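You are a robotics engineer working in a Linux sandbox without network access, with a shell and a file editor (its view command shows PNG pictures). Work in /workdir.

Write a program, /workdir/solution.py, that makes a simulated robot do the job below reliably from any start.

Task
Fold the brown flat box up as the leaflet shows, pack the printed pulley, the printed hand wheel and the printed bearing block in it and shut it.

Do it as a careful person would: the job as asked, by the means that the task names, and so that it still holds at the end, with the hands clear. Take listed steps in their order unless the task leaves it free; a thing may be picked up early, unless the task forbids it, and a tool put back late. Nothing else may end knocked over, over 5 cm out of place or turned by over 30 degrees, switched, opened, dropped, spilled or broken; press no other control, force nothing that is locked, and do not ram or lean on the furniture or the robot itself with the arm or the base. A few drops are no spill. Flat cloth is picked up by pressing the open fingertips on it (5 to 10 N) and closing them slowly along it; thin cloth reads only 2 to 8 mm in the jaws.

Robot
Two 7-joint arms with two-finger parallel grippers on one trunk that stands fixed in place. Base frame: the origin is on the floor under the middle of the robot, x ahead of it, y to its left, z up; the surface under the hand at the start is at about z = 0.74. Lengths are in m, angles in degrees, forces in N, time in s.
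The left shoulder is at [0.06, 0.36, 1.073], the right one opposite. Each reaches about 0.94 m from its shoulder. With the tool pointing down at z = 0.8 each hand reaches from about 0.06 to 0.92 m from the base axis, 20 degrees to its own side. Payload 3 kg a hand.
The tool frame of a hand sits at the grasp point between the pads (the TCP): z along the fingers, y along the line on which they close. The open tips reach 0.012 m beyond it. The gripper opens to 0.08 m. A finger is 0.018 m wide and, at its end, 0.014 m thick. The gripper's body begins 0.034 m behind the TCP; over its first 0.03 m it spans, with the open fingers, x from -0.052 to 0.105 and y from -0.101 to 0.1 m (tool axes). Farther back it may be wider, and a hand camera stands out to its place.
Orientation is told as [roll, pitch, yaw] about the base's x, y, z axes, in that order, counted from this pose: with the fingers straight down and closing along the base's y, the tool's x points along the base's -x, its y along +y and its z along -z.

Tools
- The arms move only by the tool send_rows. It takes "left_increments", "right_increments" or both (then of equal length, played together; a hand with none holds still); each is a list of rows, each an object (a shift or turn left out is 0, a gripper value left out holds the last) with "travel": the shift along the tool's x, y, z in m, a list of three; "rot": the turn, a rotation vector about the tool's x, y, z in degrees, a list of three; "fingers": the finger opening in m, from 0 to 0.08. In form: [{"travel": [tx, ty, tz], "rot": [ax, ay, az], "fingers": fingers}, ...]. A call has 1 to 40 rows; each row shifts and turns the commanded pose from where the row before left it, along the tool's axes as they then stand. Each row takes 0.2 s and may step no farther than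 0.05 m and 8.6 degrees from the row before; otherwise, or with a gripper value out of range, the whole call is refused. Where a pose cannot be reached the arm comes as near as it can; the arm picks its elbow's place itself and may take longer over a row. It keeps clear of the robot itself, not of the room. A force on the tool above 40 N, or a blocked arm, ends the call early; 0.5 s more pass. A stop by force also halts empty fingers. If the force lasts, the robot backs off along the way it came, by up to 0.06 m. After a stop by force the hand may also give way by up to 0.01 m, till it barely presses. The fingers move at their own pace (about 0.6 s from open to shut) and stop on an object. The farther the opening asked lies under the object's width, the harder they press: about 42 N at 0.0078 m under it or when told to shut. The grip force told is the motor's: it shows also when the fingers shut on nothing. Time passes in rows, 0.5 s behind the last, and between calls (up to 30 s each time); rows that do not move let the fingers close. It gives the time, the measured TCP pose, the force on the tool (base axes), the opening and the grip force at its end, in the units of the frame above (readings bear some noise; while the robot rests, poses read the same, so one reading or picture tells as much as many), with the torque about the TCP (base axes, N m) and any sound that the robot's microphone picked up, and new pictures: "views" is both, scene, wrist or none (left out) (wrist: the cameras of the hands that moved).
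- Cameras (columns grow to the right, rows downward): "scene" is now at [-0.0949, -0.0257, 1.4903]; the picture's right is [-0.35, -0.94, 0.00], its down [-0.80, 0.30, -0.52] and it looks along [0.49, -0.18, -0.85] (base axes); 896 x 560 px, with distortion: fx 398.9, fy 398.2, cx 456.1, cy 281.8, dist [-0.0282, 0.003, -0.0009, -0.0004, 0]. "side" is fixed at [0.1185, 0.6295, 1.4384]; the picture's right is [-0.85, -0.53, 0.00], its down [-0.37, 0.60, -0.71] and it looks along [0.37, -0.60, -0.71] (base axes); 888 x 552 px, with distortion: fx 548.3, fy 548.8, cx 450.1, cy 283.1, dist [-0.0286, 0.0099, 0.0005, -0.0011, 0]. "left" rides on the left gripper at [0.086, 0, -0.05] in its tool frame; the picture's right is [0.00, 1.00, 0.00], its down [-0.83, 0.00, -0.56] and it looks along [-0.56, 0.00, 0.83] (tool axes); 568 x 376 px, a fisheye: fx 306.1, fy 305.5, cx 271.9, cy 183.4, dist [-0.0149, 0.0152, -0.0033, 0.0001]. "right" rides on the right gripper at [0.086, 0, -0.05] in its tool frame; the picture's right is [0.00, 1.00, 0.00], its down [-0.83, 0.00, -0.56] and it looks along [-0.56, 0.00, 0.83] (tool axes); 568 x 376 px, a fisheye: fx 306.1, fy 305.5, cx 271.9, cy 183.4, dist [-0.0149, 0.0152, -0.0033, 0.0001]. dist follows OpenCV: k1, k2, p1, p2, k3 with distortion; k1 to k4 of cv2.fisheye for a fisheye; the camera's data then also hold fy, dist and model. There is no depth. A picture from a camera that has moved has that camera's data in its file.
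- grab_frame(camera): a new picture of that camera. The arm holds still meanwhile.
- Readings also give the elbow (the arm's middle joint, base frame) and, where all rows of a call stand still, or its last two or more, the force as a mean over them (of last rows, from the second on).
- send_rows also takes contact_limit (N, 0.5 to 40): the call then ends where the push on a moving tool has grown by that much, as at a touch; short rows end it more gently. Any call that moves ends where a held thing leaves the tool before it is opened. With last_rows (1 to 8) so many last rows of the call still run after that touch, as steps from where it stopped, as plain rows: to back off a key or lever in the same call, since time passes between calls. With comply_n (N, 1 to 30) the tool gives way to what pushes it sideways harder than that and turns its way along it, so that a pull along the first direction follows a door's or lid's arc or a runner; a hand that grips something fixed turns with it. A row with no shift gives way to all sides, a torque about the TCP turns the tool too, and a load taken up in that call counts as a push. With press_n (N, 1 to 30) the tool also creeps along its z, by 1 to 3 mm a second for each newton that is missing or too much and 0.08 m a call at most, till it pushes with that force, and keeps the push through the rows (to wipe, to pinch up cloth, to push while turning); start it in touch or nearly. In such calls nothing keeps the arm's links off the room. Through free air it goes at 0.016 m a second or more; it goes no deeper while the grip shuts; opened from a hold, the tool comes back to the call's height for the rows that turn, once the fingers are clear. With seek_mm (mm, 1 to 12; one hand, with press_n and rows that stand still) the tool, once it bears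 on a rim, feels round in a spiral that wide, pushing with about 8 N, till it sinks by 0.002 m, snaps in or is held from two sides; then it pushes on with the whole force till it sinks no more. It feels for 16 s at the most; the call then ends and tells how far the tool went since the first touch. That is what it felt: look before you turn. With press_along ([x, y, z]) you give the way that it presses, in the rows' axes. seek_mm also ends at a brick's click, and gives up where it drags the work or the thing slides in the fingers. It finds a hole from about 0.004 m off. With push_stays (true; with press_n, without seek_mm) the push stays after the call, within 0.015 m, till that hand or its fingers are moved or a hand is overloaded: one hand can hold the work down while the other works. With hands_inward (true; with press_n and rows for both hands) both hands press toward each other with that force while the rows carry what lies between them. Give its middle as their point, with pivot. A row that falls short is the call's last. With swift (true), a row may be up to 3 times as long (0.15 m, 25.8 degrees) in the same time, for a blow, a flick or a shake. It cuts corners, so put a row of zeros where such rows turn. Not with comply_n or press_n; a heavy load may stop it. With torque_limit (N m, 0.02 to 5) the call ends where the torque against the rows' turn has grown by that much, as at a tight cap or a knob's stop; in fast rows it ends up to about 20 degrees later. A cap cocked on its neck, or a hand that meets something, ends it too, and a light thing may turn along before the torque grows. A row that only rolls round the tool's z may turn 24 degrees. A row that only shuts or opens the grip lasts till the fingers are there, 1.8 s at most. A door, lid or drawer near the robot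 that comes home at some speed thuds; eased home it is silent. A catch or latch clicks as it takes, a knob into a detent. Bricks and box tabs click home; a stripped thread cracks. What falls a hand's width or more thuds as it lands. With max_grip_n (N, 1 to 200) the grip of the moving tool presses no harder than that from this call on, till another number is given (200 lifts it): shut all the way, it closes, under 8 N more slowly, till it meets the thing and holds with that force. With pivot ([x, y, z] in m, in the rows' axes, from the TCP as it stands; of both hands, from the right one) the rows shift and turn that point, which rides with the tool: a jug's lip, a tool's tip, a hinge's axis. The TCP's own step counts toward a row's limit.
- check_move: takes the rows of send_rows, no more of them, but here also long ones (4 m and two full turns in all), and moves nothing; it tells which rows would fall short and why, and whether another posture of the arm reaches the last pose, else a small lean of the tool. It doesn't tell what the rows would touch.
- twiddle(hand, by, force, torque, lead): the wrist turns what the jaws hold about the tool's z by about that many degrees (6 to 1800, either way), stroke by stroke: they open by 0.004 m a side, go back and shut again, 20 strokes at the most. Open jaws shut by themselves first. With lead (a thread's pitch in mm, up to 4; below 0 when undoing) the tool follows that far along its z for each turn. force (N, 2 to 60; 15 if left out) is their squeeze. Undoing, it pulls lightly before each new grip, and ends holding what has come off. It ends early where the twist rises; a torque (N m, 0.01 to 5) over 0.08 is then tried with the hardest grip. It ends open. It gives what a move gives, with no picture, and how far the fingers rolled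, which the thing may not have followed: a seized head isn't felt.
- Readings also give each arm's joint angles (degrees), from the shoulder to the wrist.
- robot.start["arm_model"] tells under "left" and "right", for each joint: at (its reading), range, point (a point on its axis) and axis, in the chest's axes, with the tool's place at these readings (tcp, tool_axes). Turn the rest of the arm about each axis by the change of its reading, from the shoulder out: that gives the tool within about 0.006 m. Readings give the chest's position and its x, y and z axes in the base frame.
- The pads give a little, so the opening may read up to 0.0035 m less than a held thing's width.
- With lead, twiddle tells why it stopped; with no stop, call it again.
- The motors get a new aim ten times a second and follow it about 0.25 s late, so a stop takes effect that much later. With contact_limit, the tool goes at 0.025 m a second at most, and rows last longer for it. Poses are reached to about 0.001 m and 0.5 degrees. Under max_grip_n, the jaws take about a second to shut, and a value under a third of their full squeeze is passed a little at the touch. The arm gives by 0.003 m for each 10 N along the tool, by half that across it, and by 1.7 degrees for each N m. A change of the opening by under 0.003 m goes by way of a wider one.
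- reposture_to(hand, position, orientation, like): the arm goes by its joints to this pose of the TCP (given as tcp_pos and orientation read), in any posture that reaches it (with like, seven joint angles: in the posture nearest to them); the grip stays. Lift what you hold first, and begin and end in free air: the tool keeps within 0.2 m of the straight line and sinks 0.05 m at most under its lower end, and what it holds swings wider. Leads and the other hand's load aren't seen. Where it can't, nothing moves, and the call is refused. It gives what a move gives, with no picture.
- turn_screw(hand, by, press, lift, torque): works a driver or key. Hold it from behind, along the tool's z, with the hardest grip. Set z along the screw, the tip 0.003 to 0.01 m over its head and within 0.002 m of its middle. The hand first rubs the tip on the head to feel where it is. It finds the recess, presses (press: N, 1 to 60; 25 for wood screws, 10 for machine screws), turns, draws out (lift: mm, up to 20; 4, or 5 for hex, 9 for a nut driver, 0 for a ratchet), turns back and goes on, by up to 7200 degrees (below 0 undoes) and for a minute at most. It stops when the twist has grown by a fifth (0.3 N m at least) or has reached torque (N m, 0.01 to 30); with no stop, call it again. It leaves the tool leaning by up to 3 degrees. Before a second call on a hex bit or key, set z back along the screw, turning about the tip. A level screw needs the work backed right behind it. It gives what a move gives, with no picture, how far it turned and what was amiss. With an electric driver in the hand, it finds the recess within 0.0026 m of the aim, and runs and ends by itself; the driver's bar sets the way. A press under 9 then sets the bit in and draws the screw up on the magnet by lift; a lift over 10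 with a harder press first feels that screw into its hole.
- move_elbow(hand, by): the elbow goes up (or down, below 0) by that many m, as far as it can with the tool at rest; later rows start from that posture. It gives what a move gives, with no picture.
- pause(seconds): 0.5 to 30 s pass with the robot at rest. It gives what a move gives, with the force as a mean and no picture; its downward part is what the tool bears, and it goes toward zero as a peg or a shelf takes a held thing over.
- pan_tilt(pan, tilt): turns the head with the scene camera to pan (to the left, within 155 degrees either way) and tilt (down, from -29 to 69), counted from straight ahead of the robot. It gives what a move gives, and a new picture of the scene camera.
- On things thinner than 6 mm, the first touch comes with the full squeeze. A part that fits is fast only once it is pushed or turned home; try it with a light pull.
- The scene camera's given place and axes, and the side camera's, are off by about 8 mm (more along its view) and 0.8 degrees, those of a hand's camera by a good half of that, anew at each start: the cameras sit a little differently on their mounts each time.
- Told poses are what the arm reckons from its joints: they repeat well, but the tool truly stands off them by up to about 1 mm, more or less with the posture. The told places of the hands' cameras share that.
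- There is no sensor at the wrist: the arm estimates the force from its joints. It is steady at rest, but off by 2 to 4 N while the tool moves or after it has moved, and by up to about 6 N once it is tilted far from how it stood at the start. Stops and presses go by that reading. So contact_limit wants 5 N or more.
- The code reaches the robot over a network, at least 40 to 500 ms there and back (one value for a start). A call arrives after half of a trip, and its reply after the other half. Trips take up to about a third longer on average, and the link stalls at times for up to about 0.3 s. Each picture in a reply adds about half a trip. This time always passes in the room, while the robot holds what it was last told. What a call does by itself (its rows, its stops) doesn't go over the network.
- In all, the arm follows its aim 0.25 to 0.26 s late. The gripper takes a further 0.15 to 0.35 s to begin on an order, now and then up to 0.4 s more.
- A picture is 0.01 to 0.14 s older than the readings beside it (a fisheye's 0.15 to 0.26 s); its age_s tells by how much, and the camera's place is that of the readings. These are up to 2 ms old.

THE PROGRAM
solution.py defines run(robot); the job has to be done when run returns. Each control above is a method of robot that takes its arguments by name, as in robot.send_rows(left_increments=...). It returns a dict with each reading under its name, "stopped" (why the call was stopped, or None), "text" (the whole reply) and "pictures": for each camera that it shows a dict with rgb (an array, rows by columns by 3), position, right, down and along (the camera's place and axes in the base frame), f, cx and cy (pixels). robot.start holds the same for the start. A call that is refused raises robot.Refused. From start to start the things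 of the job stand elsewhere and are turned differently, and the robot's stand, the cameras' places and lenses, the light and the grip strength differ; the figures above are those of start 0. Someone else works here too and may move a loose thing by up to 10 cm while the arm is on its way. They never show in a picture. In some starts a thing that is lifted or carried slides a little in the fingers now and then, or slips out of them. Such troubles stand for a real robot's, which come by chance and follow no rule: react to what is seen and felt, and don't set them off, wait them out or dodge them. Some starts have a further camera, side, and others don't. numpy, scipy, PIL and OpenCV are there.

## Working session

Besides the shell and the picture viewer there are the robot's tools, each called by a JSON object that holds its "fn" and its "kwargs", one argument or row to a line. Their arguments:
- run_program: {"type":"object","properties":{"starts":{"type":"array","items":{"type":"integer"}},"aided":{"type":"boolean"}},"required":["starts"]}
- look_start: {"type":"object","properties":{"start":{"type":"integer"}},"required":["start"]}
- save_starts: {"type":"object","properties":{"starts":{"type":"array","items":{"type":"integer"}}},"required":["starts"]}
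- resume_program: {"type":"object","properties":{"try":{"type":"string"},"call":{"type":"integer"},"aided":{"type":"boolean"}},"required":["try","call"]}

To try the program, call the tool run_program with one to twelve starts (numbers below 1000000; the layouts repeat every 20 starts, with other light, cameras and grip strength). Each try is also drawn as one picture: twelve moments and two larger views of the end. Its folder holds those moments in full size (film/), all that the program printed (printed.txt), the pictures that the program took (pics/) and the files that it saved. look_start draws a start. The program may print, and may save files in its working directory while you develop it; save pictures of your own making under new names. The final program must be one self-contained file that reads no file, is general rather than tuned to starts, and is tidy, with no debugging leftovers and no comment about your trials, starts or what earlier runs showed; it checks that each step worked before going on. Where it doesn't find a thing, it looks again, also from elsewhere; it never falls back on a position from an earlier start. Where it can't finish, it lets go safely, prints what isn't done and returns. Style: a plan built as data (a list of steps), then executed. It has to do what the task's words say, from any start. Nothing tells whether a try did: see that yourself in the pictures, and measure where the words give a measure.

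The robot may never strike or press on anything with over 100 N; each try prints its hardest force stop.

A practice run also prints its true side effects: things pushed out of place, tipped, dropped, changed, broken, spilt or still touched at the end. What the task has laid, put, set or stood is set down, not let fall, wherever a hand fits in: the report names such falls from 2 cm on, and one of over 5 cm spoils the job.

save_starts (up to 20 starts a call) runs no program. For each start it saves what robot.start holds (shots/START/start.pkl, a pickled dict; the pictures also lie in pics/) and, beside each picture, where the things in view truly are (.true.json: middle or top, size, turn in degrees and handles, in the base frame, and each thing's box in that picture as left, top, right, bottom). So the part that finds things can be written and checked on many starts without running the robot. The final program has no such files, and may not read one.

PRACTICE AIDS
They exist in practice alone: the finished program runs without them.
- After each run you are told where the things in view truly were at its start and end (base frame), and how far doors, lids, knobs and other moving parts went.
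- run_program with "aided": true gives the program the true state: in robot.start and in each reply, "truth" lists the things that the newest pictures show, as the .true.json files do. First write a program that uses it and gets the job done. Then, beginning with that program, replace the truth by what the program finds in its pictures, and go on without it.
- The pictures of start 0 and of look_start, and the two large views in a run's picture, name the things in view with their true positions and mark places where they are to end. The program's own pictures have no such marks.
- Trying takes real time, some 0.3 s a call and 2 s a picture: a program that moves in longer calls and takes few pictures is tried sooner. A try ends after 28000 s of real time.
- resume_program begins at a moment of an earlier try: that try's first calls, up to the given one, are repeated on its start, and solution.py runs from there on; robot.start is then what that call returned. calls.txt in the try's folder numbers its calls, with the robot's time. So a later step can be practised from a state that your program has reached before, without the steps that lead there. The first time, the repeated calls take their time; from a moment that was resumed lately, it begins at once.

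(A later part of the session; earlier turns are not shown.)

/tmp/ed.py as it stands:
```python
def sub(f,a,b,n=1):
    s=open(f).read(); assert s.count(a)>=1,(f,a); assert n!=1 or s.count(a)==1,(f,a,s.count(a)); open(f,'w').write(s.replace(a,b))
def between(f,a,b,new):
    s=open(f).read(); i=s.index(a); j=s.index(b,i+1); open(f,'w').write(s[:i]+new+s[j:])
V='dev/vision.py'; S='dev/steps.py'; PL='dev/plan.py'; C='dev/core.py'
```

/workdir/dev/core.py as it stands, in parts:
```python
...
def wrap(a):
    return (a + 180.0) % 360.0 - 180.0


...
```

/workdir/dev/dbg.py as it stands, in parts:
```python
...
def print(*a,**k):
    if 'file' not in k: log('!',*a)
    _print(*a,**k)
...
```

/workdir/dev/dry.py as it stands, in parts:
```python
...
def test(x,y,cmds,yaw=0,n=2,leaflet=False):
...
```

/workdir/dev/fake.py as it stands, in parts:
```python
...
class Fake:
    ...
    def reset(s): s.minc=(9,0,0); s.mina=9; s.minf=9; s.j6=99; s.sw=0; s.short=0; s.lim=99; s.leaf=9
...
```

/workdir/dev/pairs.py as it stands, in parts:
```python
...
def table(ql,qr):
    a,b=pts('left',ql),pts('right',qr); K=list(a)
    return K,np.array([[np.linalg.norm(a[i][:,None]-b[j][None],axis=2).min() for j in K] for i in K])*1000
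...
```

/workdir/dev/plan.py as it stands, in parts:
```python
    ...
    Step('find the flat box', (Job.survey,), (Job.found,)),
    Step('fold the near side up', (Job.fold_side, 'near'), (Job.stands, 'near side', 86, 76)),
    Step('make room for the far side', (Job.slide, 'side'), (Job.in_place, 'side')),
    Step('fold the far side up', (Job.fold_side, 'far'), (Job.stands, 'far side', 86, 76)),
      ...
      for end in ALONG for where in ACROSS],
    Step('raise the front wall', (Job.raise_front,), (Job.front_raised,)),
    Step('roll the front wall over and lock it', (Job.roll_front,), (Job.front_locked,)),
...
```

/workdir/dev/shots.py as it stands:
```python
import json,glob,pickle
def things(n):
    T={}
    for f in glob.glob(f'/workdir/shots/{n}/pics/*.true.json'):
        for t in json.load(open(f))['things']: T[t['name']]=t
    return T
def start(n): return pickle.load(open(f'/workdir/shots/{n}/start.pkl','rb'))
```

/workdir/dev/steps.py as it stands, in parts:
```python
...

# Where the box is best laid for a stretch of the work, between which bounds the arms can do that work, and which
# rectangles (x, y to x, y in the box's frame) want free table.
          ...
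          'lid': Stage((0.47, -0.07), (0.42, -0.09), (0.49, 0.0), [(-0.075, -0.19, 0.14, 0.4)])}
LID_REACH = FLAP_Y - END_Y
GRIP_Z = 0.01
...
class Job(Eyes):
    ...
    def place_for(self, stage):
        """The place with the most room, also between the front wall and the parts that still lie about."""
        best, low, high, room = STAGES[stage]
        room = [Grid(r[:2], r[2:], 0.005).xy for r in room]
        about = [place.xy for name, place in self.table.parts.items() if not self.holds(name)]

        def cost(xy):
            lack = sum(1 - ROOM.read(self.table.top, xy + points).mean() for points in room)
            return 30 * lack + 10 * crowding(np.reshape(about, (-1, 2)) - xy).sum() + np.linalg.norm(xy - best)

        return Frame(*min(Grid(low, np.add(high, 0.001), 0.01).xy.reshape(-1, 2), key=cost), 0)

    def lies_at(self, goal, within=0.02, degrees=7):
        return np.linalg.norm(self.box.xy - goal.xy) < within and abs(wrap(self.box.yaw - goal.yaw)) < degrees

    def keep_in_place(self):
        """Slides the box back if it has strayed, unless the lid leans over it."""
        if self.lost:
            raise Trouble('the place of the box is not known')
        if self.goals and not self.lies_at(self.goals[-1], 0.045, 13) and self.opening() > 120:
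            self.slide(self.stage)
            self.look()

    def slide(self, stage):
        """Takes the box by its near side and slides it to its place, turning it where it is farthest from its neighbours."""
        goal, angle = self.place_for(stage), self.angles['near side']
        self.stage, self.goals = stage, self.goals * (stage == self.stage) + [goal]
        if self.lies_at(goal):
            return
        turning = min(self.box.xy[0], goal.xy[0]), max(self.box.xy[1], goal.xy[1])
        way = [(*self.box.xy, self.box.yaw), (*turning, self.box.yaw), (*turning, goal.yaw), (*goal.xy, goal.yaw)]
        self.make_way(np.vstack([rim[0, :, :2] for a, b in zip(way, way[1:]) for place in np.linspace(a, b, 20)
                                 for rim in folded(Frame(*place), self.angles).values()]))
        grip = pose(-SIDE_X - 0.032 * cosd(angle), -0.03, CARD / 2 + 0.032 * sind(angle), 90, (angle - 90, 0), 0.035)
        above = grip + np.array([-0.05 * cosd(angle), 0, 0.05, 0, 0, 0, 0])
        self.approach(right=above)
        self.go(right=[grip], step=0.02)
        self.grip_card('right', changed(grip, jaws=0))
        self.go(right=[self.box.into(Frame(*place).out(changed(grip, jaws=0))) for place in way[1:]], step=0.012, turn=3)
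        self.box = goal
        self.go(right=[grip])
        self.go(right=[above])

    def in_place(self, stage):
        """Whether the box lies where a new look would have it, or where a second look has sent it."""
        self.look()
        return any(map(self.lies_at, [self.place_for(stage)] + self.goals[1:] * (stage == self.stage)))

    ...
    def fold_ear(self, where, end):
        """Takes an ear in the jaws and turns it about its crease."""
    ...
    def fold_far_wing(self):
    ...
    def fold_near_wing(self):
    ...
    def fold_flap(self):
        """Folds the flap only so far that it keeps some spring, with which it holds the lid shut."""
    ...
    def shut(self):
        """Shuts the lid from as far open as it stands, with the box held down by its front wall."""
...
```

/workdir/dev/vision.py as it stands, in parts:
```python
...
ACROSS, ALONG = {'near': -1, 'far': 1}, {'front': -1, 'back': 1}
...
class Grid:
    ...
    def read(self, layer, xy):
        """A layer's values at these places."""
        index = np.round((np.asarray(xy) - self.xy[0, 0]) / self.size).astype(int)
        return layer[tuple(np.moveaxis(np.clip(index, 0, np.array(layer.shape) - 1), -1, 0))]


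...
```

View /workdir/runs/058_start200/film.png

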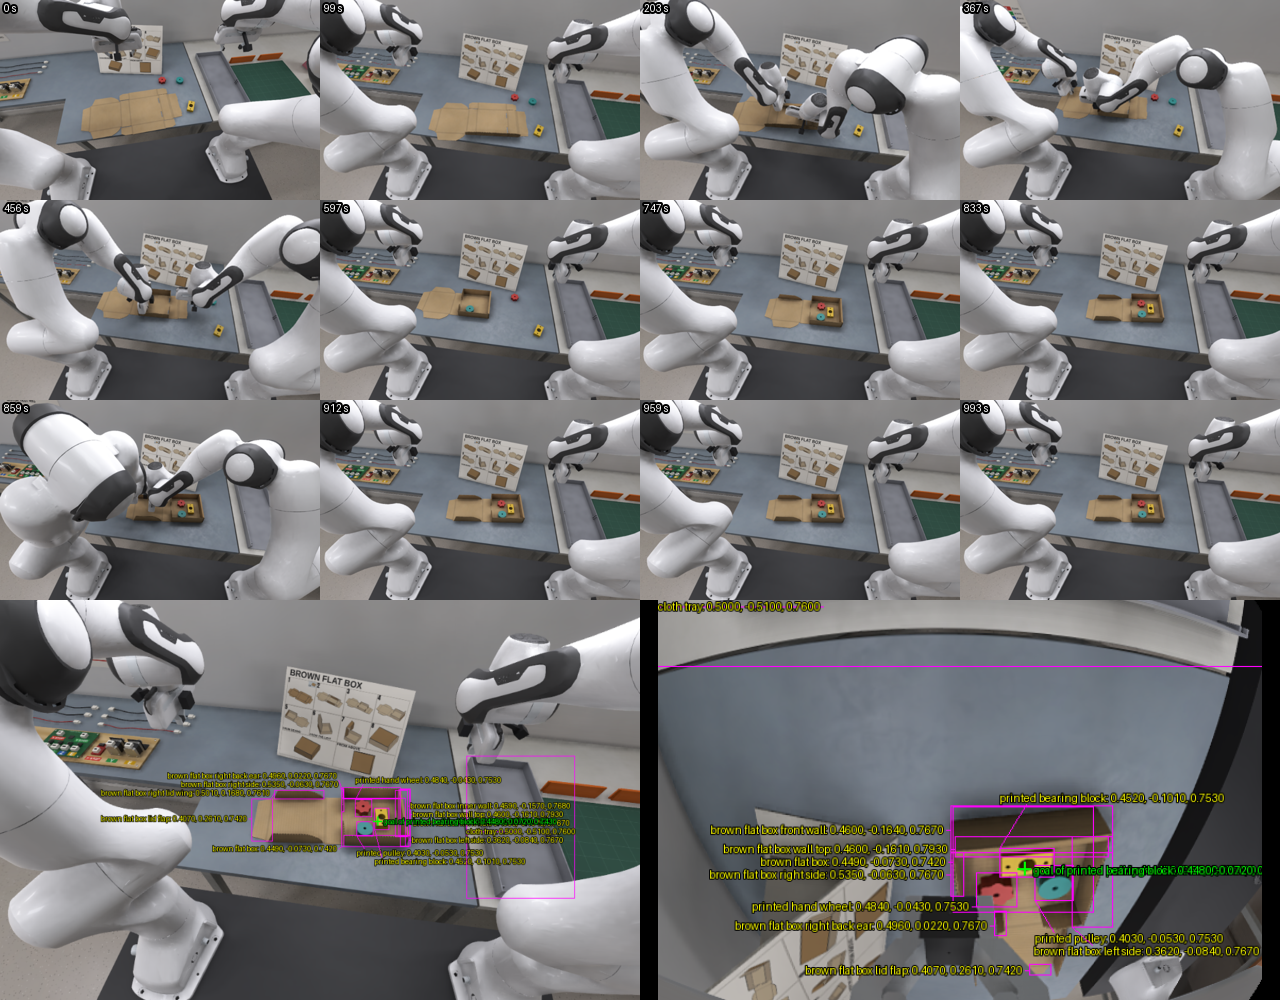

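```bash
cd /workdir; cp solution.py dev/solution_058.py; ls runs/058_start200 runs/058_start200/pics | head -20; tail -70 runs/058_start200/calls.txt | tr '\n' ';'; cat dev/dry.py dev/t_all.py
```

```text
runs/058_start200:
calls.txt
film
film.png
pics
printed.txt
solution.py

runs/058_start200/pics:
000_left.json
000_left.png
000_right.json
000_right.png
000_scene.json
000_scene.png
000_side.json
000_side.png
005_scene.json
005_scene.png
006_scene.json
444 863.0 s send_rows;445 863.9 s send_rows;446 867.2 s send_rows;447 869.8 s send_rows;448 874.1 s send_rows;449 876.5 s reposture_to;450 877.5 s reposture_to;451 877.6 s grab_frame;452 882.7 s send_rows;453 883.9 s pause;454 884.1 s grab_frame;455 888.1 s send_rows;456 888.3 s grab_frame;457 893.4 s send_rows;458 893.6 s grab_frame;459 894.8 s send_rows;460 896.3 s send_rows;461 897.3 s send_rows;462 898.2 s send_rows;463 899.1 s send_rows;464 901.6 s send_rows;465 904.4 s send_rows;466 908.1 s send_rows;467 911.0 s reposture_to;468 912.0 s reposture_to;469 912.2 s grab_frame;470 916.5 s send_rows;471 917.7 s pause;472 917.9 s grab_frame;473 922.4 s send_rows;474 922.6 s grab_frame;475 928.5 s send_rows;476 928.7 s grab_frame;477 929.9 s send_rows;478 931.5 s send_rows;479 932.3 s send_rows;480 933.2 s send_rows;481 934.1 s send_rows;482 935.7 s send_rows;483 936.5 s send_rows;484 937.5 s send_rows;485 938.3 s send_rows;486 939.4 s send_rows;487 941.9 s send_rows;488 945.5 s send_rows;489 946.9 s reposture_to;490 947.1 s grab_frame;491 952.6 s send_rows;492 953.8 s pause;493 954.0 s grab_frame;494 958.6 s send_rows;495 958.7 s grab_frame;496 963.4 s send_rows;497 963.5 s grab_frame;498 964.9 s send_rows;499 966.4 s send_rows;500 967.6 s send_rows;501 968.5 s send_rows;502 971.5 s send_rows;503 974.1 s send_rows;504 977.8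 s send_rows;505 980.2 s reposture_to;506 981.2 s reposture_to;507 981.4 s grab_frame;508 986.5 s send_rows;509 987.7 s pause;510 988.0 s grab_frame;511 991.9 s send_rows;512 992.1 s grab_frame;513 993.4 s send_rows;"""dry-run helpers: exec this file. job(x,y,yaw,start) -> (fake, job) with touch and vision stubbed"""
import sys,os; sys.path.insert(0,'/workdir/dev'); os.chdir('/tmp')
from fake import Fake
exec(''.join(open('/workdir/dev/'+f).read() for f in('core.py','vision.py','steps.py','plan.py')))
class DryJob(Job):
    def pin(s,hand,spot,drag=(0,0),newtons=26,level=CARD,hover=0): s.go(**{hand:[changed(spot,z=level+.5*corner_drop(spot))]})
    def feel_floor(s,hand,panel): s.go(**{hand:[panel.finger(panel.length-.012,.003)]}); return .0005
    def feel_rim(s,hand,panel,floor): s.go(**{hand:[panel.finger(panel.length+.005,.01),panel.finger(panel.length,floor)]}); return panel.length
    def bears(s,*a): return True
    def picture(s,camera): return None
    def expect_unmoved(s): pass
    def repack(s): pass
    def look(s,*a,**k): s.rest(*HANDS)
    def felt(s,h): return np.array([0,0,20.])
    def carry(s,name,spot,level):
        global find_part
        W,F=s.arms.width,find_part; pl=s.table.parts[name]; s.arms.width=lambda h:PARTS[name].width; find_part=lambda *a:pl
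        Job.carry(s,name,spot,level); s.arms.width=W; find_part=F; s.table.parts[name]=Frame(*s.box.point(spot),s.box.yaw)
        if not level: s.notes=getattr(s,'notes',[])+['%s %s>%s'%(name[:6],pl.xy.round(2),s.box.point(spot).round(2))]
    def grip_card(s,hand,grip,t=0): s.go(**{hand:[grip]})
    def go(s,step=.04,turn=8.,options=None,**w):
        r=Job.go(s,max(step,.015),max(turn,5),options,**w)
        if TRACE: f=s.robot; mc=f.minc; print('%-16s'%(sys._getframe(1).f_code.co_name+':%d'%sys._getframe(1).f_lineno),f.summary(),mc[1:3],*[h[0]+str(s.arms.joints(h).round().astype(int)) for h in w])
        return r
TRACE=False
def job(x,y,yaw=0,n=2,leaflet=False):
    f=Fake(n)
    if not leaflet: f.things.pop('box leaflet',None)
    j=DryJob(f); j.box=Frame(x,y,yaw); j.angles={'flap':64,'top':0}
    for h in HANDS: j.arms.reposture(h,REST[h],POSTURE[h]); j.arms.aim[h]=REST[h].copy(); f.f[h]=0
    f.reset(); return f,j
def test(x,y,cmds,yaw=0,n=2,leaflet=False):
    o=[]
    for c in cmds:
        f,j=job(x,y,yaw,n,leaflet); j.angles={'near side':81,'far side':81}
        if 'shut' in c: j.angles['flap']=64
        if 'side' in c: j.angles={}
        if 'front()' in c: w=j.arms.width; j.arms.width=lambda h:.009 if abs(j.at(h)[2]-.012)<1e-4 else w(h)
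        exec(c,globals(),{'j':j}); j.rest(*HANDS); o.append(f.summary())
    return '|'.join(o)
exec(open('/workdir/dev/dry.py').read())
from shots import *
if len(sys.argv)>2:
    from fake import nominal,ARM
    for h,sw in zip(HANDS,eval(sys.argv[2])):
        if isinstance(sw,tuple): k=POSTURE[h][0]+POSTURE[h][2]; POSTURE[h][0]=sw[0]; POSTURE[h][2]=k-sw[0]
        else:
            q=np.array(POSTURE[h],float)
            if sw: q[0]-=AWAY[h]*80*np.sign(sw); q[2]+=AWAY[h]*80*np.sign(sw); q[1]=abs(sw)
            R=axes_of(REST[h]); POSTURE[h]=ARM[h].ik(q,REST[h][:3]-.012*R[:,2],R,200)[0].round().tolist()
        print(h,POSTURE[h],ARM[h].fk(POSTURE[h])[2][3].round(3))
def short(f):
    o=''
    if f.minc[0]<.012: o+=' c%.0f'%(f.minc[0]*1000)
    if f.minf<.02: o+=' f%.0f'%(f.minf*1000)
    if f.short>.0015: o+=' s%.0f'%(f.short*1000)
    if f.lim<3: o+=' j%.0f'%f.lim
    if f.leaf<.015: o+=' L%.0f'%(f.leaf*1000)
    f.reset(); return o
if os.environ.get('HIGH'):
    for k in('side','ears'): STAGES[k]=STAGES[k]._replace(high=(.5,float(os.environ['HIGH'])))
for n in eval(sys.argv[1]):
    T=things(n); s=start(n); b=T['brown flat box']; f=Fake(n); j=DryJob(f); M={'scene':np.zeros(6)}
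    p=Picture('scene',s['pictures']['scene'],M,(.5,.1))
    bx=fit_box([p],search_box(p,Frame(.55,.1,0),.5,180,{},[{}])[0],{}, {},True,(.03,.02,.012,.006,.003))[0]
    j.table=Table(p,bx,{}); j.box=Frame(*b['centre'][:2],b['yaw']); out=[]
    if 'box leaflet' not in T: pass
    def do(name,fn,at=None):
        for h in HANDS: j.arms.reposture(h,REST[h],POSTURE[h]); j.arms.aim[h]=REST[h].copy()
        fn(); j.rest(*HANDS); o=short(f)
        if at is not None: j.view(j.box.point((0,at))); j.rest('right'); v=short(f); o+=(' view:'+v if v else '')
        if o: out.append(name+':'+o)
    for h in HANDS: j.arms.reposture(h,REST[h],POSTURE[h]); j.arms.aim[h]=REST[h].copy()
    f.reset()
    def survey():
        j.rest(*HANDS); [j.view(j.box.point((0,.04)),y) for y in (180,90,0)]
    do('survey',survey); do('near',lambda:j.fold_side('near'),0); j.angles['near side']=81
    do('slide',lambda:j.slide('side'),0); P=[j.box.xy.round(2)]
    do('far',lambda:j.fold_side('far')); j.angles['far side']=81
    j.box=Frame(*(j.box.xy-(.01,0)),5); do('slideE',lambda:j.slide('ears'),0); P.append(j.box.xy.round(2))
    for e in ALONG:
        for w in ACROSS: do(w+e,lambda:j.fold_ear(w,e),.12*ALONG[e])
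    W=j.arms.width; j.arms.width=lambda h:.009
    do('raise',j.raise_front,-.12); j.angles.update(front=42,top=0); do('roll',j.roll_front); j.angles['near side']=89
    for k,part in PARTS.items():
        do(k,lambda:j.pack(k))
    j.arms.width=W
    do('slide2',lambda:j.slide('wings')); P.append(j.box.xy.round(2)); j.table.parts={}
    do('fwing',j.fold_far_wing,.22); do('nwing',j.fold_near_wing,.22)
    do('slide3',lambda:j.slide('lid')); P.append(j.box.xy.round(2))
    do('flap',j.fold_flap,.34); j.angles['flap']=64; do('shut',j.shut); j.angles.update(back=53,lid=55); do('reshut',j.shut)
    print(n,*P,' | '.join(out),*getattr(j,'notes',[]),flush=True)
```

```bash
cd /workdir && cat dev/fake.py | head -80; nproc; cat > /tmp/t_flap.py <<'P'
exec(open('/workdir/dev/dry.py').read())
from multiprocessing import Pool
def one(a):
    x,y,yaw=a
    return '%.2f %.2f %+d '%a+test(x,y,['j.angles["flap"]=0; j.fold_flap()','j.angles["flap"]=64; j.shut()'],yaw)
with Pool(4) as p:
    for r in p.map(one,[(x,y,yaw) for x in (.42,.45,.47,.49) for y in (-.07,0) for yaw in (-7,0,7)]): print(r)
P
time OMP_NUM_THREADS=1 python3 /tmp/t_flap.py
```

```text
"""offline dry run: kinematics, arm-arm clearance"""
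import sys,pickle,json,numpy as np
sys.path.insert(0,'/workdir/dev')
from kin import *
R0=np.diag([-1.,1,-1])
class Refused(Exception): pass
CT=np.load('/workdir/dev/ctrl.npy').reshape(3,7,4)
def fore_hand(h,q):
    p,R,P,A=ARM[h].fk(q); W=P[4]; a5=A[4]*np.sign(A[4]@(W-P[3])); M=np.c_[a5,A[5],np.cross(a5,A[5])]
    return W+CT[:,:3,:3]@M.T,p+CT[:,3:,:3]@R.T
def ctrl_gap(G):
    return np.mean(np.minimum(*[(np.linalg.norm(G[a][0][:,:,None]-G[b][1][:,None],axis=3)-CT[:,:3,3,None]-CT[:,None,3:,3]).min((1,2)) for a,b in(('left','right'),('right','left'))]))
class Fake:
    Refused=Refused
    def __init__(s,n):
        s.start=pickle.load(open(f'/workdir/shots/{n}/start.pkl','rb')); s.q={};s.p={};s.R={};s.f={}
        T={}
        import glob
        for f in glob.glob(f'/workdir/shots/{n}/pics/*.true.json'):
            for t in json.load(open(f))['things']: T[t['name']]=t
        s.things=T; s.start['truth']=list(T.values())
        for h in('left','right'):
            s.q[h]=np.array(s.start[h+'_joint angles']); s.p[h]=np.array(s.start[h+'_tcp_pos']); s.R[h]=Rot.from_euler('xyz',s.start[h+'_orientation'],degrees=True).as_matrix()@R0; s.f[h]=0.08
        s.t=0; s.reset(); s.S={h:ARM[h].spheres(s.q[h],0.08) for h in s.q}
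    def reset(s): s.minc=(9,0,0); s.mina=9; s.minf=9; s.j6=99; s.sw=0; s.short=0; s.lim=99; s.leaf=9
    def reply(s):
        pass
        r={'clock':s.t,'stopped':None,'text':'','pictures':{c:None for c in('scene','side','left','right')}}
        for h in s.q:
            r[h+'_tcp_pos']=s.p[h].tolist(); r[h+'_orientation']=Rot.from_matrix(s.R[h]@R0).as_euler('xyz',degrees=True).tolist(); r[h+'_gripper_width']=s.f[h]; r[h+'_ft_force']=[0,0,0]; r[h+'_grasp_force']=0; r[h+'_ft_torque']=[0,0,0]; r[h+'_joint angles']=s.q[h].tolist()
        return r
    def leaflet_gap(s,S):
        t=s.things.get('box leaflet')
        if not t: return 9
        a=np.radians(t['yaw']); d=S[:,:2]-t['centre'][:2]; u=d@[np.cos(a),np.sin(a)]; v=d@[-np.sin(a),np.cos(a)]; z=S[:,2]-0.74
        # v: toward the back; sloping face from (-.0965,0) to (+.0965,.265)
        n=np.array([-.265,.193])/np.hypot(.265,.193); face=(v+.0965)*n[0]+z*n[1]
        return (np.max([face,np.abs(u)-.21,z-.265,-.0965-v],0)-S[:,3]).min()
    def send_rows(s,left_increments=None,right_increments=None,**kw):
        rows={h:r for h,r in(('left',left_increments),('right',right_increments)) if r}
        n=len(next(iter(rows.values()))); assert 1<=n<=40
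        for k in range(n):
            for h,r in rows.items():
                row=r[k]; tr=np.array(row.get('travel',[0,0,0.])); ro=np.array(row.get('rot',[0,0,0.]))
                assert np.linalg.norm(tr)<=.05 and np.linalg.norm(ro)<=8.6
                s.p[h]=s.p[h]+s.R[h]@tr; s.R[h]=s.R[h]@Rot.from_rotvec(ro,degrees=True).as_matrix(); s.f[h]=row.get('fingers',s.f[h])
                if row:
                    s.q[h],e,er=ARM[h].ik(s.q[h],s.p[h],s.R[h]); s.short=max(s.short,e+er*.003); s.S[h]=ARM[h].spheres(s.q[h],s.f[h])
                    m=np.minimum(s.q[h]-ARM[h].rng[:,0],ARM[h].rng[:,1]-s.q[h]); s.lim=min(s.lim,m.min()); s.j6=min(s.j6,s.q[h][5]); s.leaf=min(s.leaf,s.leaflet_gap(s.S[h]))
            c=clearance(s.S['left'],s.S['right'])
            if c[0]<s.minc[0]: s.minc=(c[0],c[1],c[2],s.S['left'][c[1],2]-.74)
            NH=len(hand_spheres(0)); L,Rr=s.S['left'],s.S['right']
            s.mina=min(s.mina,clearance(L[:-NH],Rr)[0],clearance(L,Rr[:-NH])[0])
            G={h:fore_hand(h,s.q[h]) for h in s.q}
            s.minf=min(s.minf,ctrl_gap(G))
            s.t+=.2
        s.t+=.8
        return s.reply()
    def reposture_to(s,hand,position,orientation,like):
        h=hand; s.p[h]=np.array(position); s.R[h]=Rot.from_euler('xyz',orientation,degrees=True).as_matrix()@R0
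        s.q[h]=ARM[h].ik(like,s.p[h],s.R[h],100)[0]; s.S[h]=ARM[h].spheres(s.q[h],s.f[h]); s.t+=3; return s.reply()
    def pause(s,seconds): s.t+=seconds; return s.reply()
    def grab_frame(s,camera): return s.reply()
    def pan_tilt(s,pan,tilt): return s.reply()
    def summary(s):
        o='c%3.0f a%3.0f f%3.0f s%2.0f j%2.0f w%3.0f'%(s.minc[0]*1000,s.mina*1000,s.minf*1000,s.short*1000,s.lim,s.j6)+(' L%.0f'%(s.leaf*1000) if s.leaf<.03 else ''); s.reset(); return o

def nominal(h,p,sw,axes_of):
    from scipy.optimize import least_squares
    R=axes_of(p); tcp=p[:3]-0.012*R[:,2]; A=ARM[h]; s=1 if h=='left' else -1
    q=np.array([0,20,0,120,0,50,-90.])
    for w in np.linspace(0,sw,4):
        def res(q):
            pc,Rc,P,_=A.fk(q); S=P[1]; W=P[4]; E=P[3]; u=(W-S)/np.linalg.norm(W-S); e=E-S; e-=u*(e@u); e/=np.linalg.norm(e)
            lat=np.cross([0,0,1],u); lat/=np.linalg.norm(lat)
            return np.r_[pc-tcp,Rot.from_matrix(R@Rc.T).as_rotvec(),0.3*(s*e@lat-np.sin(np.radians(w)))]
        q=least_squares(res,q+.01,x_scale=50,diff_step=1e-4).x
    return q.round(0)
2
0.42 -0.07 -7 c 27 a 37 f 50 s 0 j14 w 15|c 56 a 56 f 39 s 0 j12 w 10
0.42 -0.07 +0 c 27 a 36 f 39 s 0 j 7 w  4|c 56 a 56 f 40 s 0 j14 w  6
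0.42 -0.07 +7 c 27 a 36 f 41 s12 j 0 w -5|c 57 a 57 f 41 s 0 j 6 w -6
0.42 0.00 -7 c 27 a 37 f 17 s 0 j14 w 11|c 61 a 61 f 46 s 0 j16 w  6
0.42 0.00 +0 c 27 a 37 f 18 s 0 j 7 w  5|c 63 a 63 f 48 s 0 j12 w  6
0.42 0.00 +7 c 27 a 36 f 32 s28 j 0 w -8|c 64 a 64 f 49 s 0 j 7 w -3
0.45 -0.07 -7 c 27 a 37 f 48 s 0 j20 w 14|c 58 a 58 f 43 s 0 j16 w 11
0.45 -0.07 +0 c 27 a 36 f 44 s 0 j12 w 10|c 59 a 59 f 44 s 0 j19 w  8
0.45 -0.07 +7 c 27 a 36 f 39 s 0 j 4 w -0|c 59 a 59 f 44 s 0 j 8 w-18
0.45 0.00 -7 c 27 a 37 f 53 s 0 j19 w 12|c 68 a 68 f 52 s 0 j20 w  7
0.45 0.00 +0 c 27 a 37 f 49 s 0 j11 w  8|c 69 a 69 f 53 s 0 j17 w  9
0.45 0.00 +7 c 27 a 36 f 21 s 0 j 4 w  5|c 68 a 68 f 53 s 0 j11 w  4
0.47 -0.07 -7 c 27 a 37 f 47 s 0 j23 w 15|c 61 a 61 f 46 s 0 j19 w 12
0.47 -0.07 +0 c 27 a 36 f 42 s 0 j15 w 15|c 61 a 61 f 46 s 0 j22 w 10
0.47 -0.07 +7 c 27 a 36 f 37 s 0 j 8 w  1|c 61 a 61 f 46 s 0 j15 w  5
0.47 0.00 -7 c 27 a 37 f 52 s 0 j23 w 13|c 73 a 73 f 56 s 0 j23 w  8
0.47 0.00 +0 c 27 a 37 f 47 s 0 j15 w 11|c 72 a 72 f 56 s 0 j20 w 11
0.47 0.00 +7 c 27 a 36 f 29 s 0 j 7 w  6|c 71 a 71 f 55 s 0 j14 w  7
0.49 -0.07 -7 c 27 a 37 f 46 s 0 j27 w 16|c 64 a 64 f 49 s 0 j23 w 13
0.49 -0.07 +0 c 27 a 36 f 41 s 0 j19 w 14|c 64 a 64 f 49 s 0 j25 w 12
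0.49 -0.07 +7 c 27 a 36 f 36 s 0 j11 w  6|c 63 a 63 f 49 s 0 j18 w  6
0.49 0.00 -7 c 27 a 37 f 51 s 0 j27 w 15|c 78 a 78 f 60 s 0 j26 w 10
0.49 0.00 +0 c 27 a 37 f 46 s 0 j18 w 12|c 76 a 76 f 59 s 0 j24 w 12
0.49 0.00 +7 c 27 a 36 f 19 s 0 j10 w  7|c 74 a 74 f 58 s 0 j17 w  8
real	0m13.867s
user	0m23.446s
sys	0m0.322s
```

```bash
cd /workdir && (OMP_NUM_THREADS=1 python3 dev/t_all.py "range(0,10)" > /tmp/a.txt & OMP_NUM_THREADS=1 python3 dev/t_all.py "range(10,20)" > /tmp/b.txt; wait; cat /tmp/a.txt /tmp/b.txt); cat dev/layouts.txt | head -24 | cut -c1-200
```

```text
0 [0.39 0.13] [0.46 0.12] [ 0.42 -0.06] [ 0.46 -0.07] nwing: f13
1 [0.46 0.12] [0.45 0.12] [ 0.47 -0.07] [ 0.47 -0.07] nwing: f14
2 [0.46 0.13] [0.45 0.13] [ 0.47 -0.07] [ 0.47 -0.01] nwing: f14
3 [0.41 0.2 ] [0.45 0.14] [ 0.42 -0.06] [ 0.43 -0.  ] near: f17 | hand wheel: j2 | nwing: f13 | flap: f19
4 [0.46 0.12] [0.45 0.12] [ 0.47 -0.07] [ 0.47 -0.07] near: f17 | nwing: f14
5 [0.5  0.13] [0.49 0.13] [ 0.47 -0.07] [ 0.47 -0.07] near: f20 | nwing: f14
6 [0.4  0.15] [0.46 0.18] [ 0.42 -0.07] [ 0.47 -0.07] nwing: f14
7 [0.37 0.2 ] [0.43 0.2 ] [ 0.39 -0.07] [ 0.47 -0.03] near: f18 | nwing: f13
8 [0.42 0.23] [0.47 0.19] [ 0.43 -0.07] [ 0.47 -0.01] near: f16 | far: L12 | fwing: L14 | nwing: f14
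9 [0.39 0.12] [0.46 0.12] [ 0.4  -0.07] [ 0.47 -0.03] near: f19 | far: L15 | nwing: f13
10 [0.44 0.2 ] [0.43 0.2 ] [ 0.47 -0.07] [ 0.47 -0.02] near: f19 | nwing: f14
11 [0.46 0.12] [0.45 0.12] [ 0.47 -0.07] [ 0.47 -0.07] nwing: f14
12 [0.42 0.12] [0.41 0.12] [ 0.47 -0.07] [ 0.47 -0.07] near: f16 | nwing: f14
13 [0.46 0.12] [0.45 0.12] [ 0.47 -0.07] [ 0.47 -0.07] near: f19 | nwing: f14
14 [0.47 0.12] [0.46 0.12] [ 0.47 -0.07] [ 0.47 -0.07] nwing: f14
15 [0.5  0.22] [0.49 0.22] [ 0.47 -0.07] [ 0.47 -0.01] near: f19 | nwing: f14
16 [0.46 0.12] [0.45 0.12] [ 0.47 -0.07] [ 0.47 -0.07] near: f19 | nwing: f14
17 [0.47 0.15] [0.48 0.14] [ 0.47 -0.07] [ 0.47 -0.07] nwing: f14
18 [0.46 0.18] [0.5  0.15] [ 0.47 -0.06] [ 0.42 -0.  ] near: f18 | nwing: f14 | flap: f18
19 [0.47 0.15] [0.48 0.14] [ 0.47 -0.07] [ 0.47 -0.01] near: f17 | nwing: f14
LAYOUTS={0: [0.352, 0.003], 1: [0.525, 0.082], 2: [0.466, 0.125], 3: [0.401, 0.124], 4: [0.518, 0.104], 5: [0.555, 0.124], 6: [0.473, 0.158], 7: [0.398, 0.258], 8: [0.474, 0.153], 9: [0.425, 0.117], 1
```

```bash
cd /workdir && for d in runs/05[5-7]*; do echo -n "$(basename $d) "; grep -E "^< (ok|FAIL) (make room for the wings|fold the far wing|fold the near wing|make room for the lid|fold the flap|make room for the ears|raise the front|pack the bearing)" $d/log.txt | sed -E 's/^< (ok|FAIL) (.*) sh[0-9.]+ (\([^)]*\)).*/\2\3/; s/make room for the /M/; s/fold the //; s/ in\(/(/; s/raise the front wall/F/; s/pack the bearing block/P/; s/0\././g' | tr '\n' ' '; echo; done | cut -c1-260
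```

```text
055_start43 Mears(.461 .120 0) F(.460 .119 1) P(.460 .119 1) Mwings(.430 -.069 0) far wing(.433 -.070 2) near wing(.456 -.072 6) Mlid(.471 -.009 -0) flap(.471 -.010 0) 
055_start47 Mears(.431 .221 1) F(.431 .219 1) F(.433 .219 1) F(.434 .219 1) F(.436 .220 1) F(.438 .221 1) 
055_start48 Mears(.460 .171 0) F(.459 .168 2) P(.460 .166 3) Mwings(.410 -.070 1) far wing(.414 -.071 2) near wing(.431 -.071 5) Mlid(.473 -.009 1) flap(.473 -.009 0) 
055_start49 Mears(.451 .119 0) F(.444 .120 1) P(.445 .120 1) Mwings(.391 -.068 1) far wing(.398 -.069 3) near wing(.418 -.069 6) Mlid(.471 -.008 1) flap(.471 -.010 1) 
055_start61 Mears(.453 .121 5) F(.452 .120 6) P(.453 .119 6) Mwings(.469 -.070 0) far wing(.476 -.070 2) near wing(.495 -.071 7) Mlid(.472 -.069 0) flap(.472 -.069 0) 
055_start64 Mears(.454 .119 6) F(.450 .118 7) P(.451 .118 7) Mwings(.471 -.071 -0) far wing(.476 -.071 2) near wing(.493 -.073 6) Mlid(.470 -.070 -0) flap(.470 -.070 0) 
055_start66 Mears(.461 .170 0) F(.456 .168 1) P(.457 .168 2) Mwings(.419 -.069 1) far wing(.425 -.069 3) near wing(.446 -.069 7) Mlid(.473 -.060 0) flap(.473 -.061 0) 
055_start70 Mears(.440 .198 4) F(.440 .197 5) P(.441 .196 6) Mwings(.473 -.068 0) far wing(.479 -.069 2) near wing(.499 -.068 7) Mlid(.472 -.008 1) flap(.472 -.009 1) 
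055_start75 Mears(.453 .211 4) 
055_start78 Mears(.455 .162 5) F(.450 .161 6) P(.450 .162 6) Mwings(.471 -.069 1) far wing(.476 -.069 2) near wing(.494 -.070 6) Mlid(.471 -.009 1) flap(.471 -.010 1) 
056_start43 Mears(.462 .129 -0) F(.460 .128 1) P(.462 .126 1) Mwings(.431 -.069 -0) far wing(.436 -.069 2) near wing(.456 -.071 6) Mlid(.471 -.009 0) flap(.471 -.011 0) 
056_start47 Mears(.430 .220 0) F(.429 .218 1) P(.432 .219 2) Mwings(.381 -.071 1) far wing(.386 -.070 2) near wing(.407 -.071 7) Mlid(.462 -.009 1) flap(.462 -.010 1) 
056_start48 Mears(.383 .132 5) F(.382 .130 7) P(.383 .128 8) Mwings(.410 -.068 1) far wing(.415 -.068 2) near wing(.432 -.069 6) Mlid(.471 -.009 1) flap(.472 -.009 1) 
056_start75 Mears(.451 .220 5) F(.454 .217 6) P(.453 .216 7) Mwings(.472 -.069 -0) far wing(.478 -.070 2) near wing(.495 -.071 6) Mlid(.471 -.008 0) flap(.471 -.009 0) 
056_start78 Mears(.453 .162 5) F(.447 .160 5) P(.449 .162 5) Mwings(.470 -.069 1) far wing(.476 -.069 3) near wing(.494 -.070 7) Mlid(.471 -.009 0) flap(.471 -.011 0) 
056_start90 Mears(.388 .130 -0) F(.381 .129 1) P(.381 .127 1) Mwings(.470 -.070 0) far wing(.476 -.070 2) near wing(.492 -.071 6) Mlid(.470 -.010 -0) flap(.470 -.011 -0) 
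056_start91 Mears(.451 .120 5) F(.446 .120 5) P(.447 .122 5) Mwings(.470 -.071 -0) far wing(.475 -.072 2) near wing(.493 -.072 6) Mlid(.471 -.069 -0) flap(.471 -.070 0) 
056_start92 Mears(.414 .122 5) F(.410 .121 6) P(.411 .121 6) Mwings(.470 -.070 0) far wing(.476 -.070 2) near wing(.497 -.071 6) Mlid(.472 -.070 0) flap(.472 -.071 1) 
056_start93 Mears(.453 .121 4) F(.447 .120 6) P(.446 .118 6) Mwings(.469 -.067 1) far wing(.476 -.067 3) near wing(.493 -.068 7) Mlid(.470 -.068 1) flap(.471 -.069 0) 
056_start94 Mears(.454 .120 4) F(.455 .118 5) P(.457 .118 5) Mwings(.468 -.069 0) far wing(.474 -.068 2) near wing(.495 -.069 7) Mlid(.472 -.069 0) flap(.472 -.070 0) 
056_start96 Mears(.452 .123 6) F(.450 .122 7) P(.451 .119 8) Mwings(.470 -.069 0) far wing(.476 -.070 2) near wing(.494 -.070 6) Mlid(.470 -.070 0) flap(.470 -.070 0) 
056_start99 Mears(.482 .131 0) F(.482 .129 2) P(.482 .127 2) Mwings(.472 -.070 1) far wing(.477 -.070 2) near wing(.495 -.071 6) Mlid(.471 -.008 0) flap(.471 -.010 0) 
057_start100 Mears(.460 .119 -0) F(.453 .119 -0) P(.454 .117 0) Mwings(.419 -.069 -0) far wing(.425 -.069 2) near wing(.442 -.070 5) Mlid(.469 -.070 -0) flap(.468 -.072 0) 
057_start101 Mears(.451 .121 6) F(.445 .120 6) P(.446 .120 7) Mwings(.467 -.068 1) far wing(.476 -.068 4) near wing(.492 -.068 7) Mlid(.470 -.070 0) flap(.470 -.070 0) 
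057_start102 Mears(.444 .132 4) F(.439 .132 4) P(.440 .133 5) Mwings(.462 -.070 0) far wing(.467 -.070 2) near wing(.487 -.071 6) Mlid(.472 -.009 1) flap(.472 -.011 1) 
057_start104 Mears(.455 .122 5) F(.452 .121 6) P(.452 .121 6) Mwings(.471 -.070 0) far wing(.476 -.070 2) near wing(.498 -.071 7) Mlid(.471 -.068 0) flap(.472 -.069 0) 
057_start105 Mears(.493 .133 6) F(.487 .132 6) P(.487 .134 7) Mwings(.470 -.069 0) far wing(.476 -.069 2) near wing(.491 -.070 6) Mlid(.471 -.069 0) flap(.472 -.070 0) 
057_start106 Mears(.460 .181 0) F(.453 .179 1) P(.455 .180 1) Mwings(.419 -.069 0) far wing(.424 -.069 2) near wing(.445 -.069 6) Mlid(.471 -.060 -0) flap(.471 -.060 -0) 
057_start109 Mears(.451 .120 0) F(.452 .117 2) P(.453 .115 2) Mwings(.390 -.069 0) far wing(.396 -.070 2) near wing(.417 -.072 6) Mlid(.471 -.010 -0) flap(.470 -.011 0) 
057_start111 Mears(.456 .120 4) F(.452 .119 4) P(.454 .118 4) Mwings(.471 -.072 -0) far wing(.478 -.072 2) near wing(.498 -.073 6) Mlid(.470 -.071 -0) flap(.470 -.072 0) 
057_start112 Mears(.425 .141 5) F(.422 .140 5) P(.424 .141 6) Mwings(.471 -.068 1) far wing(.475 -.070 2) near wing(.496 -.072 6) Mlid(.472 -.059 1) flap(.473 -.060 1) 
057_start113 Mears(.455 .121 4) F(.451 .120 6) P(.452 .120 6) Mwings(.469 -.071 0) far wing(.476 -.071 2) near wing(.495 -.073 7) Mlid(.470 -.070 0) flap(.470 -.071 0) 
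057_start116 Mears(.452 .122 5) F(.448 .120 6) P(.449 .120 7) Mwings(.469 -.070 1) far wing(.475 -.071 2) near wing(.493 -.071 7) Mlid(.472 -.068 1) flap(.472 -.069 1) 
057_start117 Mears(.454 .120 4) F(.449 .119 5) P(.449 .119 5) Mwings(.469 -.070 0) far wing(.474 -.071 2) near wing(.491 -.072 6) Mlid(.470 -.069 0) flap(.469 -.070 0) 
```

```bash
cd /workdir && for d in runs/05[5-7]*; do echo -n "$(basename $d | cut -c3-3,10-) "; grep -E "^< (ok|FAIL) (fold the near side|make room for the far side|fold the far side)" $d/log.txt | sed -E 's/^< (ok|FAIL) (.*) sh[0-9.]+ (\([^)]*\)).*/\1\3/; s/0\././g; s/ok//' | tr '\n' ' '; echo; done | paste - - | cut -c1-200
```

```text
543 (.403 .123 8) (.422 .180 -0) (.416 .181 4) 	547 (.399 .257 5) (.371 .201 1) (.366 .201 4) 
548 FAIL(.471 .151 -3) FAIL(.474 .153 -1) (.474 .153 1) FAIL(.398 .181 0) (.399 .211 0) (.393 .211 5) 	549 (.425 .117 13) (.379 .120 0) (.373 .122 5) 
561 (.528 .083 36) (.460 .121 0) (.453 .121 5) 	564 (.519 .105 -5) (.462 .120 -0) (.454 .119 6) 
566 (.475 .160 26) (.401 .141 -0) (.396 .141 4) 	570 (.458 .217 -17) (.446 .198 0) (.440 .198 4) 
575 (.529 .220 31) (.458 .210 0) (.453 .211 4) 	578 (.398 .236 9) (.461 .160 0) (.455 .162 5) 
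643 (.403 .124 8) (.423 .179 -0) (.417 .180 4) 	647 (.400 .257 4) (.370 .211 1) (.366 .210 4) 
648 (.475 .151 -0) (.390 .131 1) (.383 .132 5) 	675 (.529 .221 31) (.457 .220 1) (.451 .220 5) 
678 (.399 .237 9) (.458 .161 0) (.453 .162 5) 	690 (.454 .216 -18) (.369 .131 -0) (.362 .132 5) 
691 (.505 .074 27) (.457 .118 0) (.451 .120 5) 	692 (.414 .177 14) (.420 .121 0) (.415 .122 5) 
693 (.579 .017 -11) (.459 .120 -0) (.453 .121 4) 	694 (.516 .091 22) (.460 .119 -0) (.454 .120 4) 
696 (.440 .069 -6) (.459 .121 0) (.452 .123 6) 	699 (.471 .147 7) (.461 .170 0) (.455 .171 5) 
7100 (.349 .003 4) (.389 .119 -0) (.382 .121 5) 	7101 (.525 .084 36) (.459 .120 1) (.451 .121 6) 
7102 (.468 .127 28) (.450 .131 0) (.444 .132 4) 	7104 (.518 .104 -6) (.460 .121 0) (.455 .122 5) 
7105 (.555 .125 9) (.500 .131 0) (.493 .133 6) 	7106 (.476 .160 26) (.399 .160 0) (.394 .160 5) 
7109 (.427 .115 13) (.381 .120 0) (.374 .121 5) 	7111 (.506 .072 27) (.461 .119 -0) (.456 .120 4) 
7112 (.418 .177 15) (.430 .140 0) (.425 .141 5) 	7113 (.581 .018 -12) (.460 .121 -0) (.455 .121 4) 
7116 (.441 .072 -6) (.459 .121 1) (.452 .122 5) 	7117 (.542 .046 -3) (.460 .120 -0) (.454 .120 4) 
```

```bash
cd /workdir && cat > /tmp/t_tol.py <<'P'
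exec(open('/workdir/dev/dry.py').read())
from multiprocessing import Pool
def brief(f):
    o='c%2.0f f%3.0f s%2.0f j%2.0f w%3.0f'%(f.minc[0]*1000,f.minf*1000,f.short*1000,f.lim,f.j6); f.reset(); return o
Fake.summary=brief
def one(a):
    x,y,yaw,cmds=a
    return '%.2f %.2f %+d '%a[:3]+test(x,y,cmds,yaw)
W=['j.table=type("T",(),{"parts":{}})(); j.fold_far_wing()','j.table=type("T",(),{"parts":{}})(); j.fold_near_wing()']
E=['j.fold_ear("%s","%s")'%(w,e) for e in ALONG for w in ACROSS]
with Pool(2) as p:
    print('wings')
    for r in p.map(one,[(x,-.07,yaw,W) for x in (.36,.39,.47,.5) for yaw in (-3,0,4,7)]): print(r)
    print('ears')
    for r in p.map(one,[(x,y,yaw,E) for x in (.38,.46) for y in (.12,.24) for yaw in (0,3,7)]): print(r)
P
time OMP_NUM_THREADS=1 python3 /tmp/t_tol.py
```

```text
wings
0.36 -0.07 -3 c31 f 41 s 0 j22 w  5|c13 f 13 s 0 j18 w  3
0.36 -0.07 +0 c31 f 42 s 0 j20 w  2|c13 f 13 s 0 j15 w  2
0.36 -0.07 +4 c31 f 44 s 0 j16 w -2|c13 f 13 s 0 j12 w  2
0.36 -0.07 +7 c31 f 43 s 0 j14 w -6|c13 f 14 s 0 j10 w  1
0.39 -0.07 -3 c31 f 36 s 0 j27 w  9|c13 f 13 s 0 j23 w  4
0.39 -0.07 +0 c31 f 42 s 0 j24 w  6|c13 f 13 s 0 j20 w  4
0.39 -0.07 +4 c31 f 47 s 0 j21 w  2|c13 f 13 s 0 j16 w  3
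0.39 -0.07 +7 c31 f 49 s 0 j18 w -1|c13 f 13 s 0 j13 w  3
0.47 -0.07 -3 c31 f 26 s 0 j34 w 16|c13 f 14 s 0 j31 w  9
0.47 -0.07 +0 c31 f 30 s 0 j33 w 15|c13 f 14 s 0 j30 w  9
0.47 -0.07 +4 c31 f 37 s 0 j32 w 11|c13 f 14 s 0 j28 w  8
0.47 -0.07 +7 c31 f 43 s 0 j31 w  8|c13 f 15 s 0 j26 w  8
0.50 -0.07 -3 c31 f 22 s 0 j35 w 16|c13 f 14 s 0 j32 w 11
0.50 -0.07 +0 c31 f 27 s 0 j35 w 15|c13 f 14 s 0 j32 w 11
0.50 -0.07 +4 c31 f 34 s 0 j34 w 12|c13 f 15 s 0 j30 w 11
0.50 -0.07 +7 c31 f 39 s 0 j33 w 10|c13 f 15 s 0 j30 w 10
ears
0.38 0.12 +0 c239 f190 s 0 j17 w 19|c233 f177 s 0 j19 w 31|c66 f 43 s 0 j26 w 31|c91 f 93 s 0 j24 w 14
0.38 0.12 +3 c239 f190 s 0 j16 w 18|c233 f177 s 0 j21 w 29|c66 f 43 s 0 j23 w 29|c91 f 95 s 0 j23 w 15
0.38 0.12 +7 c239 f190 s 0 j16 w 17|c233 f177 s 0 j19 w 26|c66 f 42 s 0 j19 w 26|c91 f 97 s 0 j21 w 16
0.38 0.24 +0 c162 f183 s 0 j29 w 25|c250 f186 s 0 j11 w 37|c39 f 45 s 0 j27 w 37|c91 f 75 s 0 j20 w 23
0.38 0.24 +3 c168 f184 s 0 j29 w 25|c250 f187 s 0 j 8 w 35|c41 f 45 s 0 j28 w 35|c91 f 78 s 0 j19 w 22
0.38 0.24 +7 c175 f184 s 0 j28 w 23|c233 f163 s 0 j16 w 33|c45 f 45 s 0 j28 w 33|c91 f 82 s 0 j17 w 21
0.46 0.12 +0 c239 f194 s 0 j25 w 16|c233 f184 s 0 j24 w 39|c66 f 44 s 0 j35 w 36|c91 f 88 s 0 j34 w 20
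0.46 0.12 +3 c239 f195 s 0 j25 w 15|c233 f185 s 0 j26 w 36|c66 f 43 s 0 j34 w 35|c91 f 90 s 0 j32 w 20
0.46 0.12 +7 c239 f195 s 0 j25 w 14|c233 f186 s 0 j29 w 33|c66 f 43 s 0 j32 w 33|c91 f 92 s 0 j30 w 21
0.46 0.24 +0 c227 f186 s 0 j34 w 26|c233 f168 s 0 j14 w 43|c66 f 44 s 0 j22 w 39|c91 f 70 s 0 j34 w 29
0.46 0.24 +3 c233 f186 s 0 j34 w 25|c233 f169 s 0 j17 w 43|c66 f 43 s 0 j24 w 38|c91 f 73 s 0 j33 w 29
0.46 0.24 +7 c239 f187 s 0 j34 w 24|c233 f170 s 0 j20 w 40|c66 f 43 s 0 j24 w 38|c91 f 77 s 0 j32 w 28
real	0m11.650s
user	0m22.034s
sys	0m0.221s
```

```bash
cd /workdir && python3 - <<'P'
exec(open('/tmp/ed.py').read())
between(S,"# Where the box is best laid","LID_REACH =",'''# Where the box is best laid for a stretch of the work, between which bounds and up to which turn the arms can do that
# work, and which rectangles (x, y to x, y in the box's frame) want free table.
Stage = namedtuple('Stage', 'best low high turn room')
STAGES = {'side': Stage((0.46, 0.12), (0.36, 0.02), (0.5, 0.28), 7, [(-0.075, -0.15, 0.24, 0.2), (-0.075, -0.2, 0.09, 0.31)]),
          'ears': Stage((0.46, 0.12), (0.39, 0.02), (0.5, 0.24), 7, [(-0.075, -0.15, 0.17, 0.31), (-0.075, -0.2, 0.09, 0.31)]),
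          'wings': Stage((0.47, -0.07), (0.36, -0.09), (0.49, 0.0), 7, [(-0.075, 0.15, 0.23, 0.36), (-0.075, -0.13, 0.11, 0.15)]),
          'lid': Stage((0.47, -0.07), (0.44, -0.09), (0.49, 0.0), 2.5, [(-0.075, -0.19, 0.14, 0.4)])}
''')
sub(S,"best, low, high, room = STAGES[stage]","best, low, high, _, room = STAGES[stage]")
between(S,"    def lies_at(","    def keep_in_place",'''    def lies_at(self, goal, stage, slack=1):
        return (np.linalg.norm(self.box.xy - goal.xy) < 0.02 * slack
                and abs(wrap(self.box.yaw - goal.yaw)) < STAGES[stage].turn * slack)

''')
sub(S,"self.lies_at(self.goals[-1], 0.045, 13)","self.lies_at(self.goals[-1], self.stage, 2)")
sub(S,"if self.lies_at(goal):","if self.lies_at(goal, stage):")
sub(S,"return any(map(self.lies_at, [self.place_for(stage)] + self.goals[1:] * (stage == self.stage)))",
      "return any(self.lies_at(goal, stage) for goal in [self.place_for(stage)] + self.goals[1:] * (stage == self.stage))")
P
grep -n "lies_at" dev/*.py | grep -v _v[0-9] | grep -v solution_; OMP_NUM_THREADS=1 python3 dev/t_all.py "[0,3,18]"
```

```text
dev/steps.py:337:    def lies_at(self, goal, stage, slack=1):
dev/steps.py:345:        if self.goals and not self.lies_at(self.goals[-1], self.stage, 2) and self.opening() > 120:
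dev/steps.py:353:        if self.lies_at(goal, stage):
dev/steps.py:372:        return any(self.lies_at(goal, stage) for goal in [self.place_for(stage)] + self.goals[1:] * (stage == self.stage))
0 [0.39 0.13] [0.46 0.12] [ 0.42 -0.06] [ 0.46 -0.07] nwing: f13
3 [0.41 0.2 ] [0.45 0.14] [ 0.42 -0.06] [ 0.44 -0.  ] near: f17 | hand wheel: j2 | nwing: f13 | flap: f10
18 [0.46 0.18] [0.5  0.15] [ 0.47 -0.06] [ 0.44 -0.  ] near: f18 | nwing: f14 | flap: f10
```

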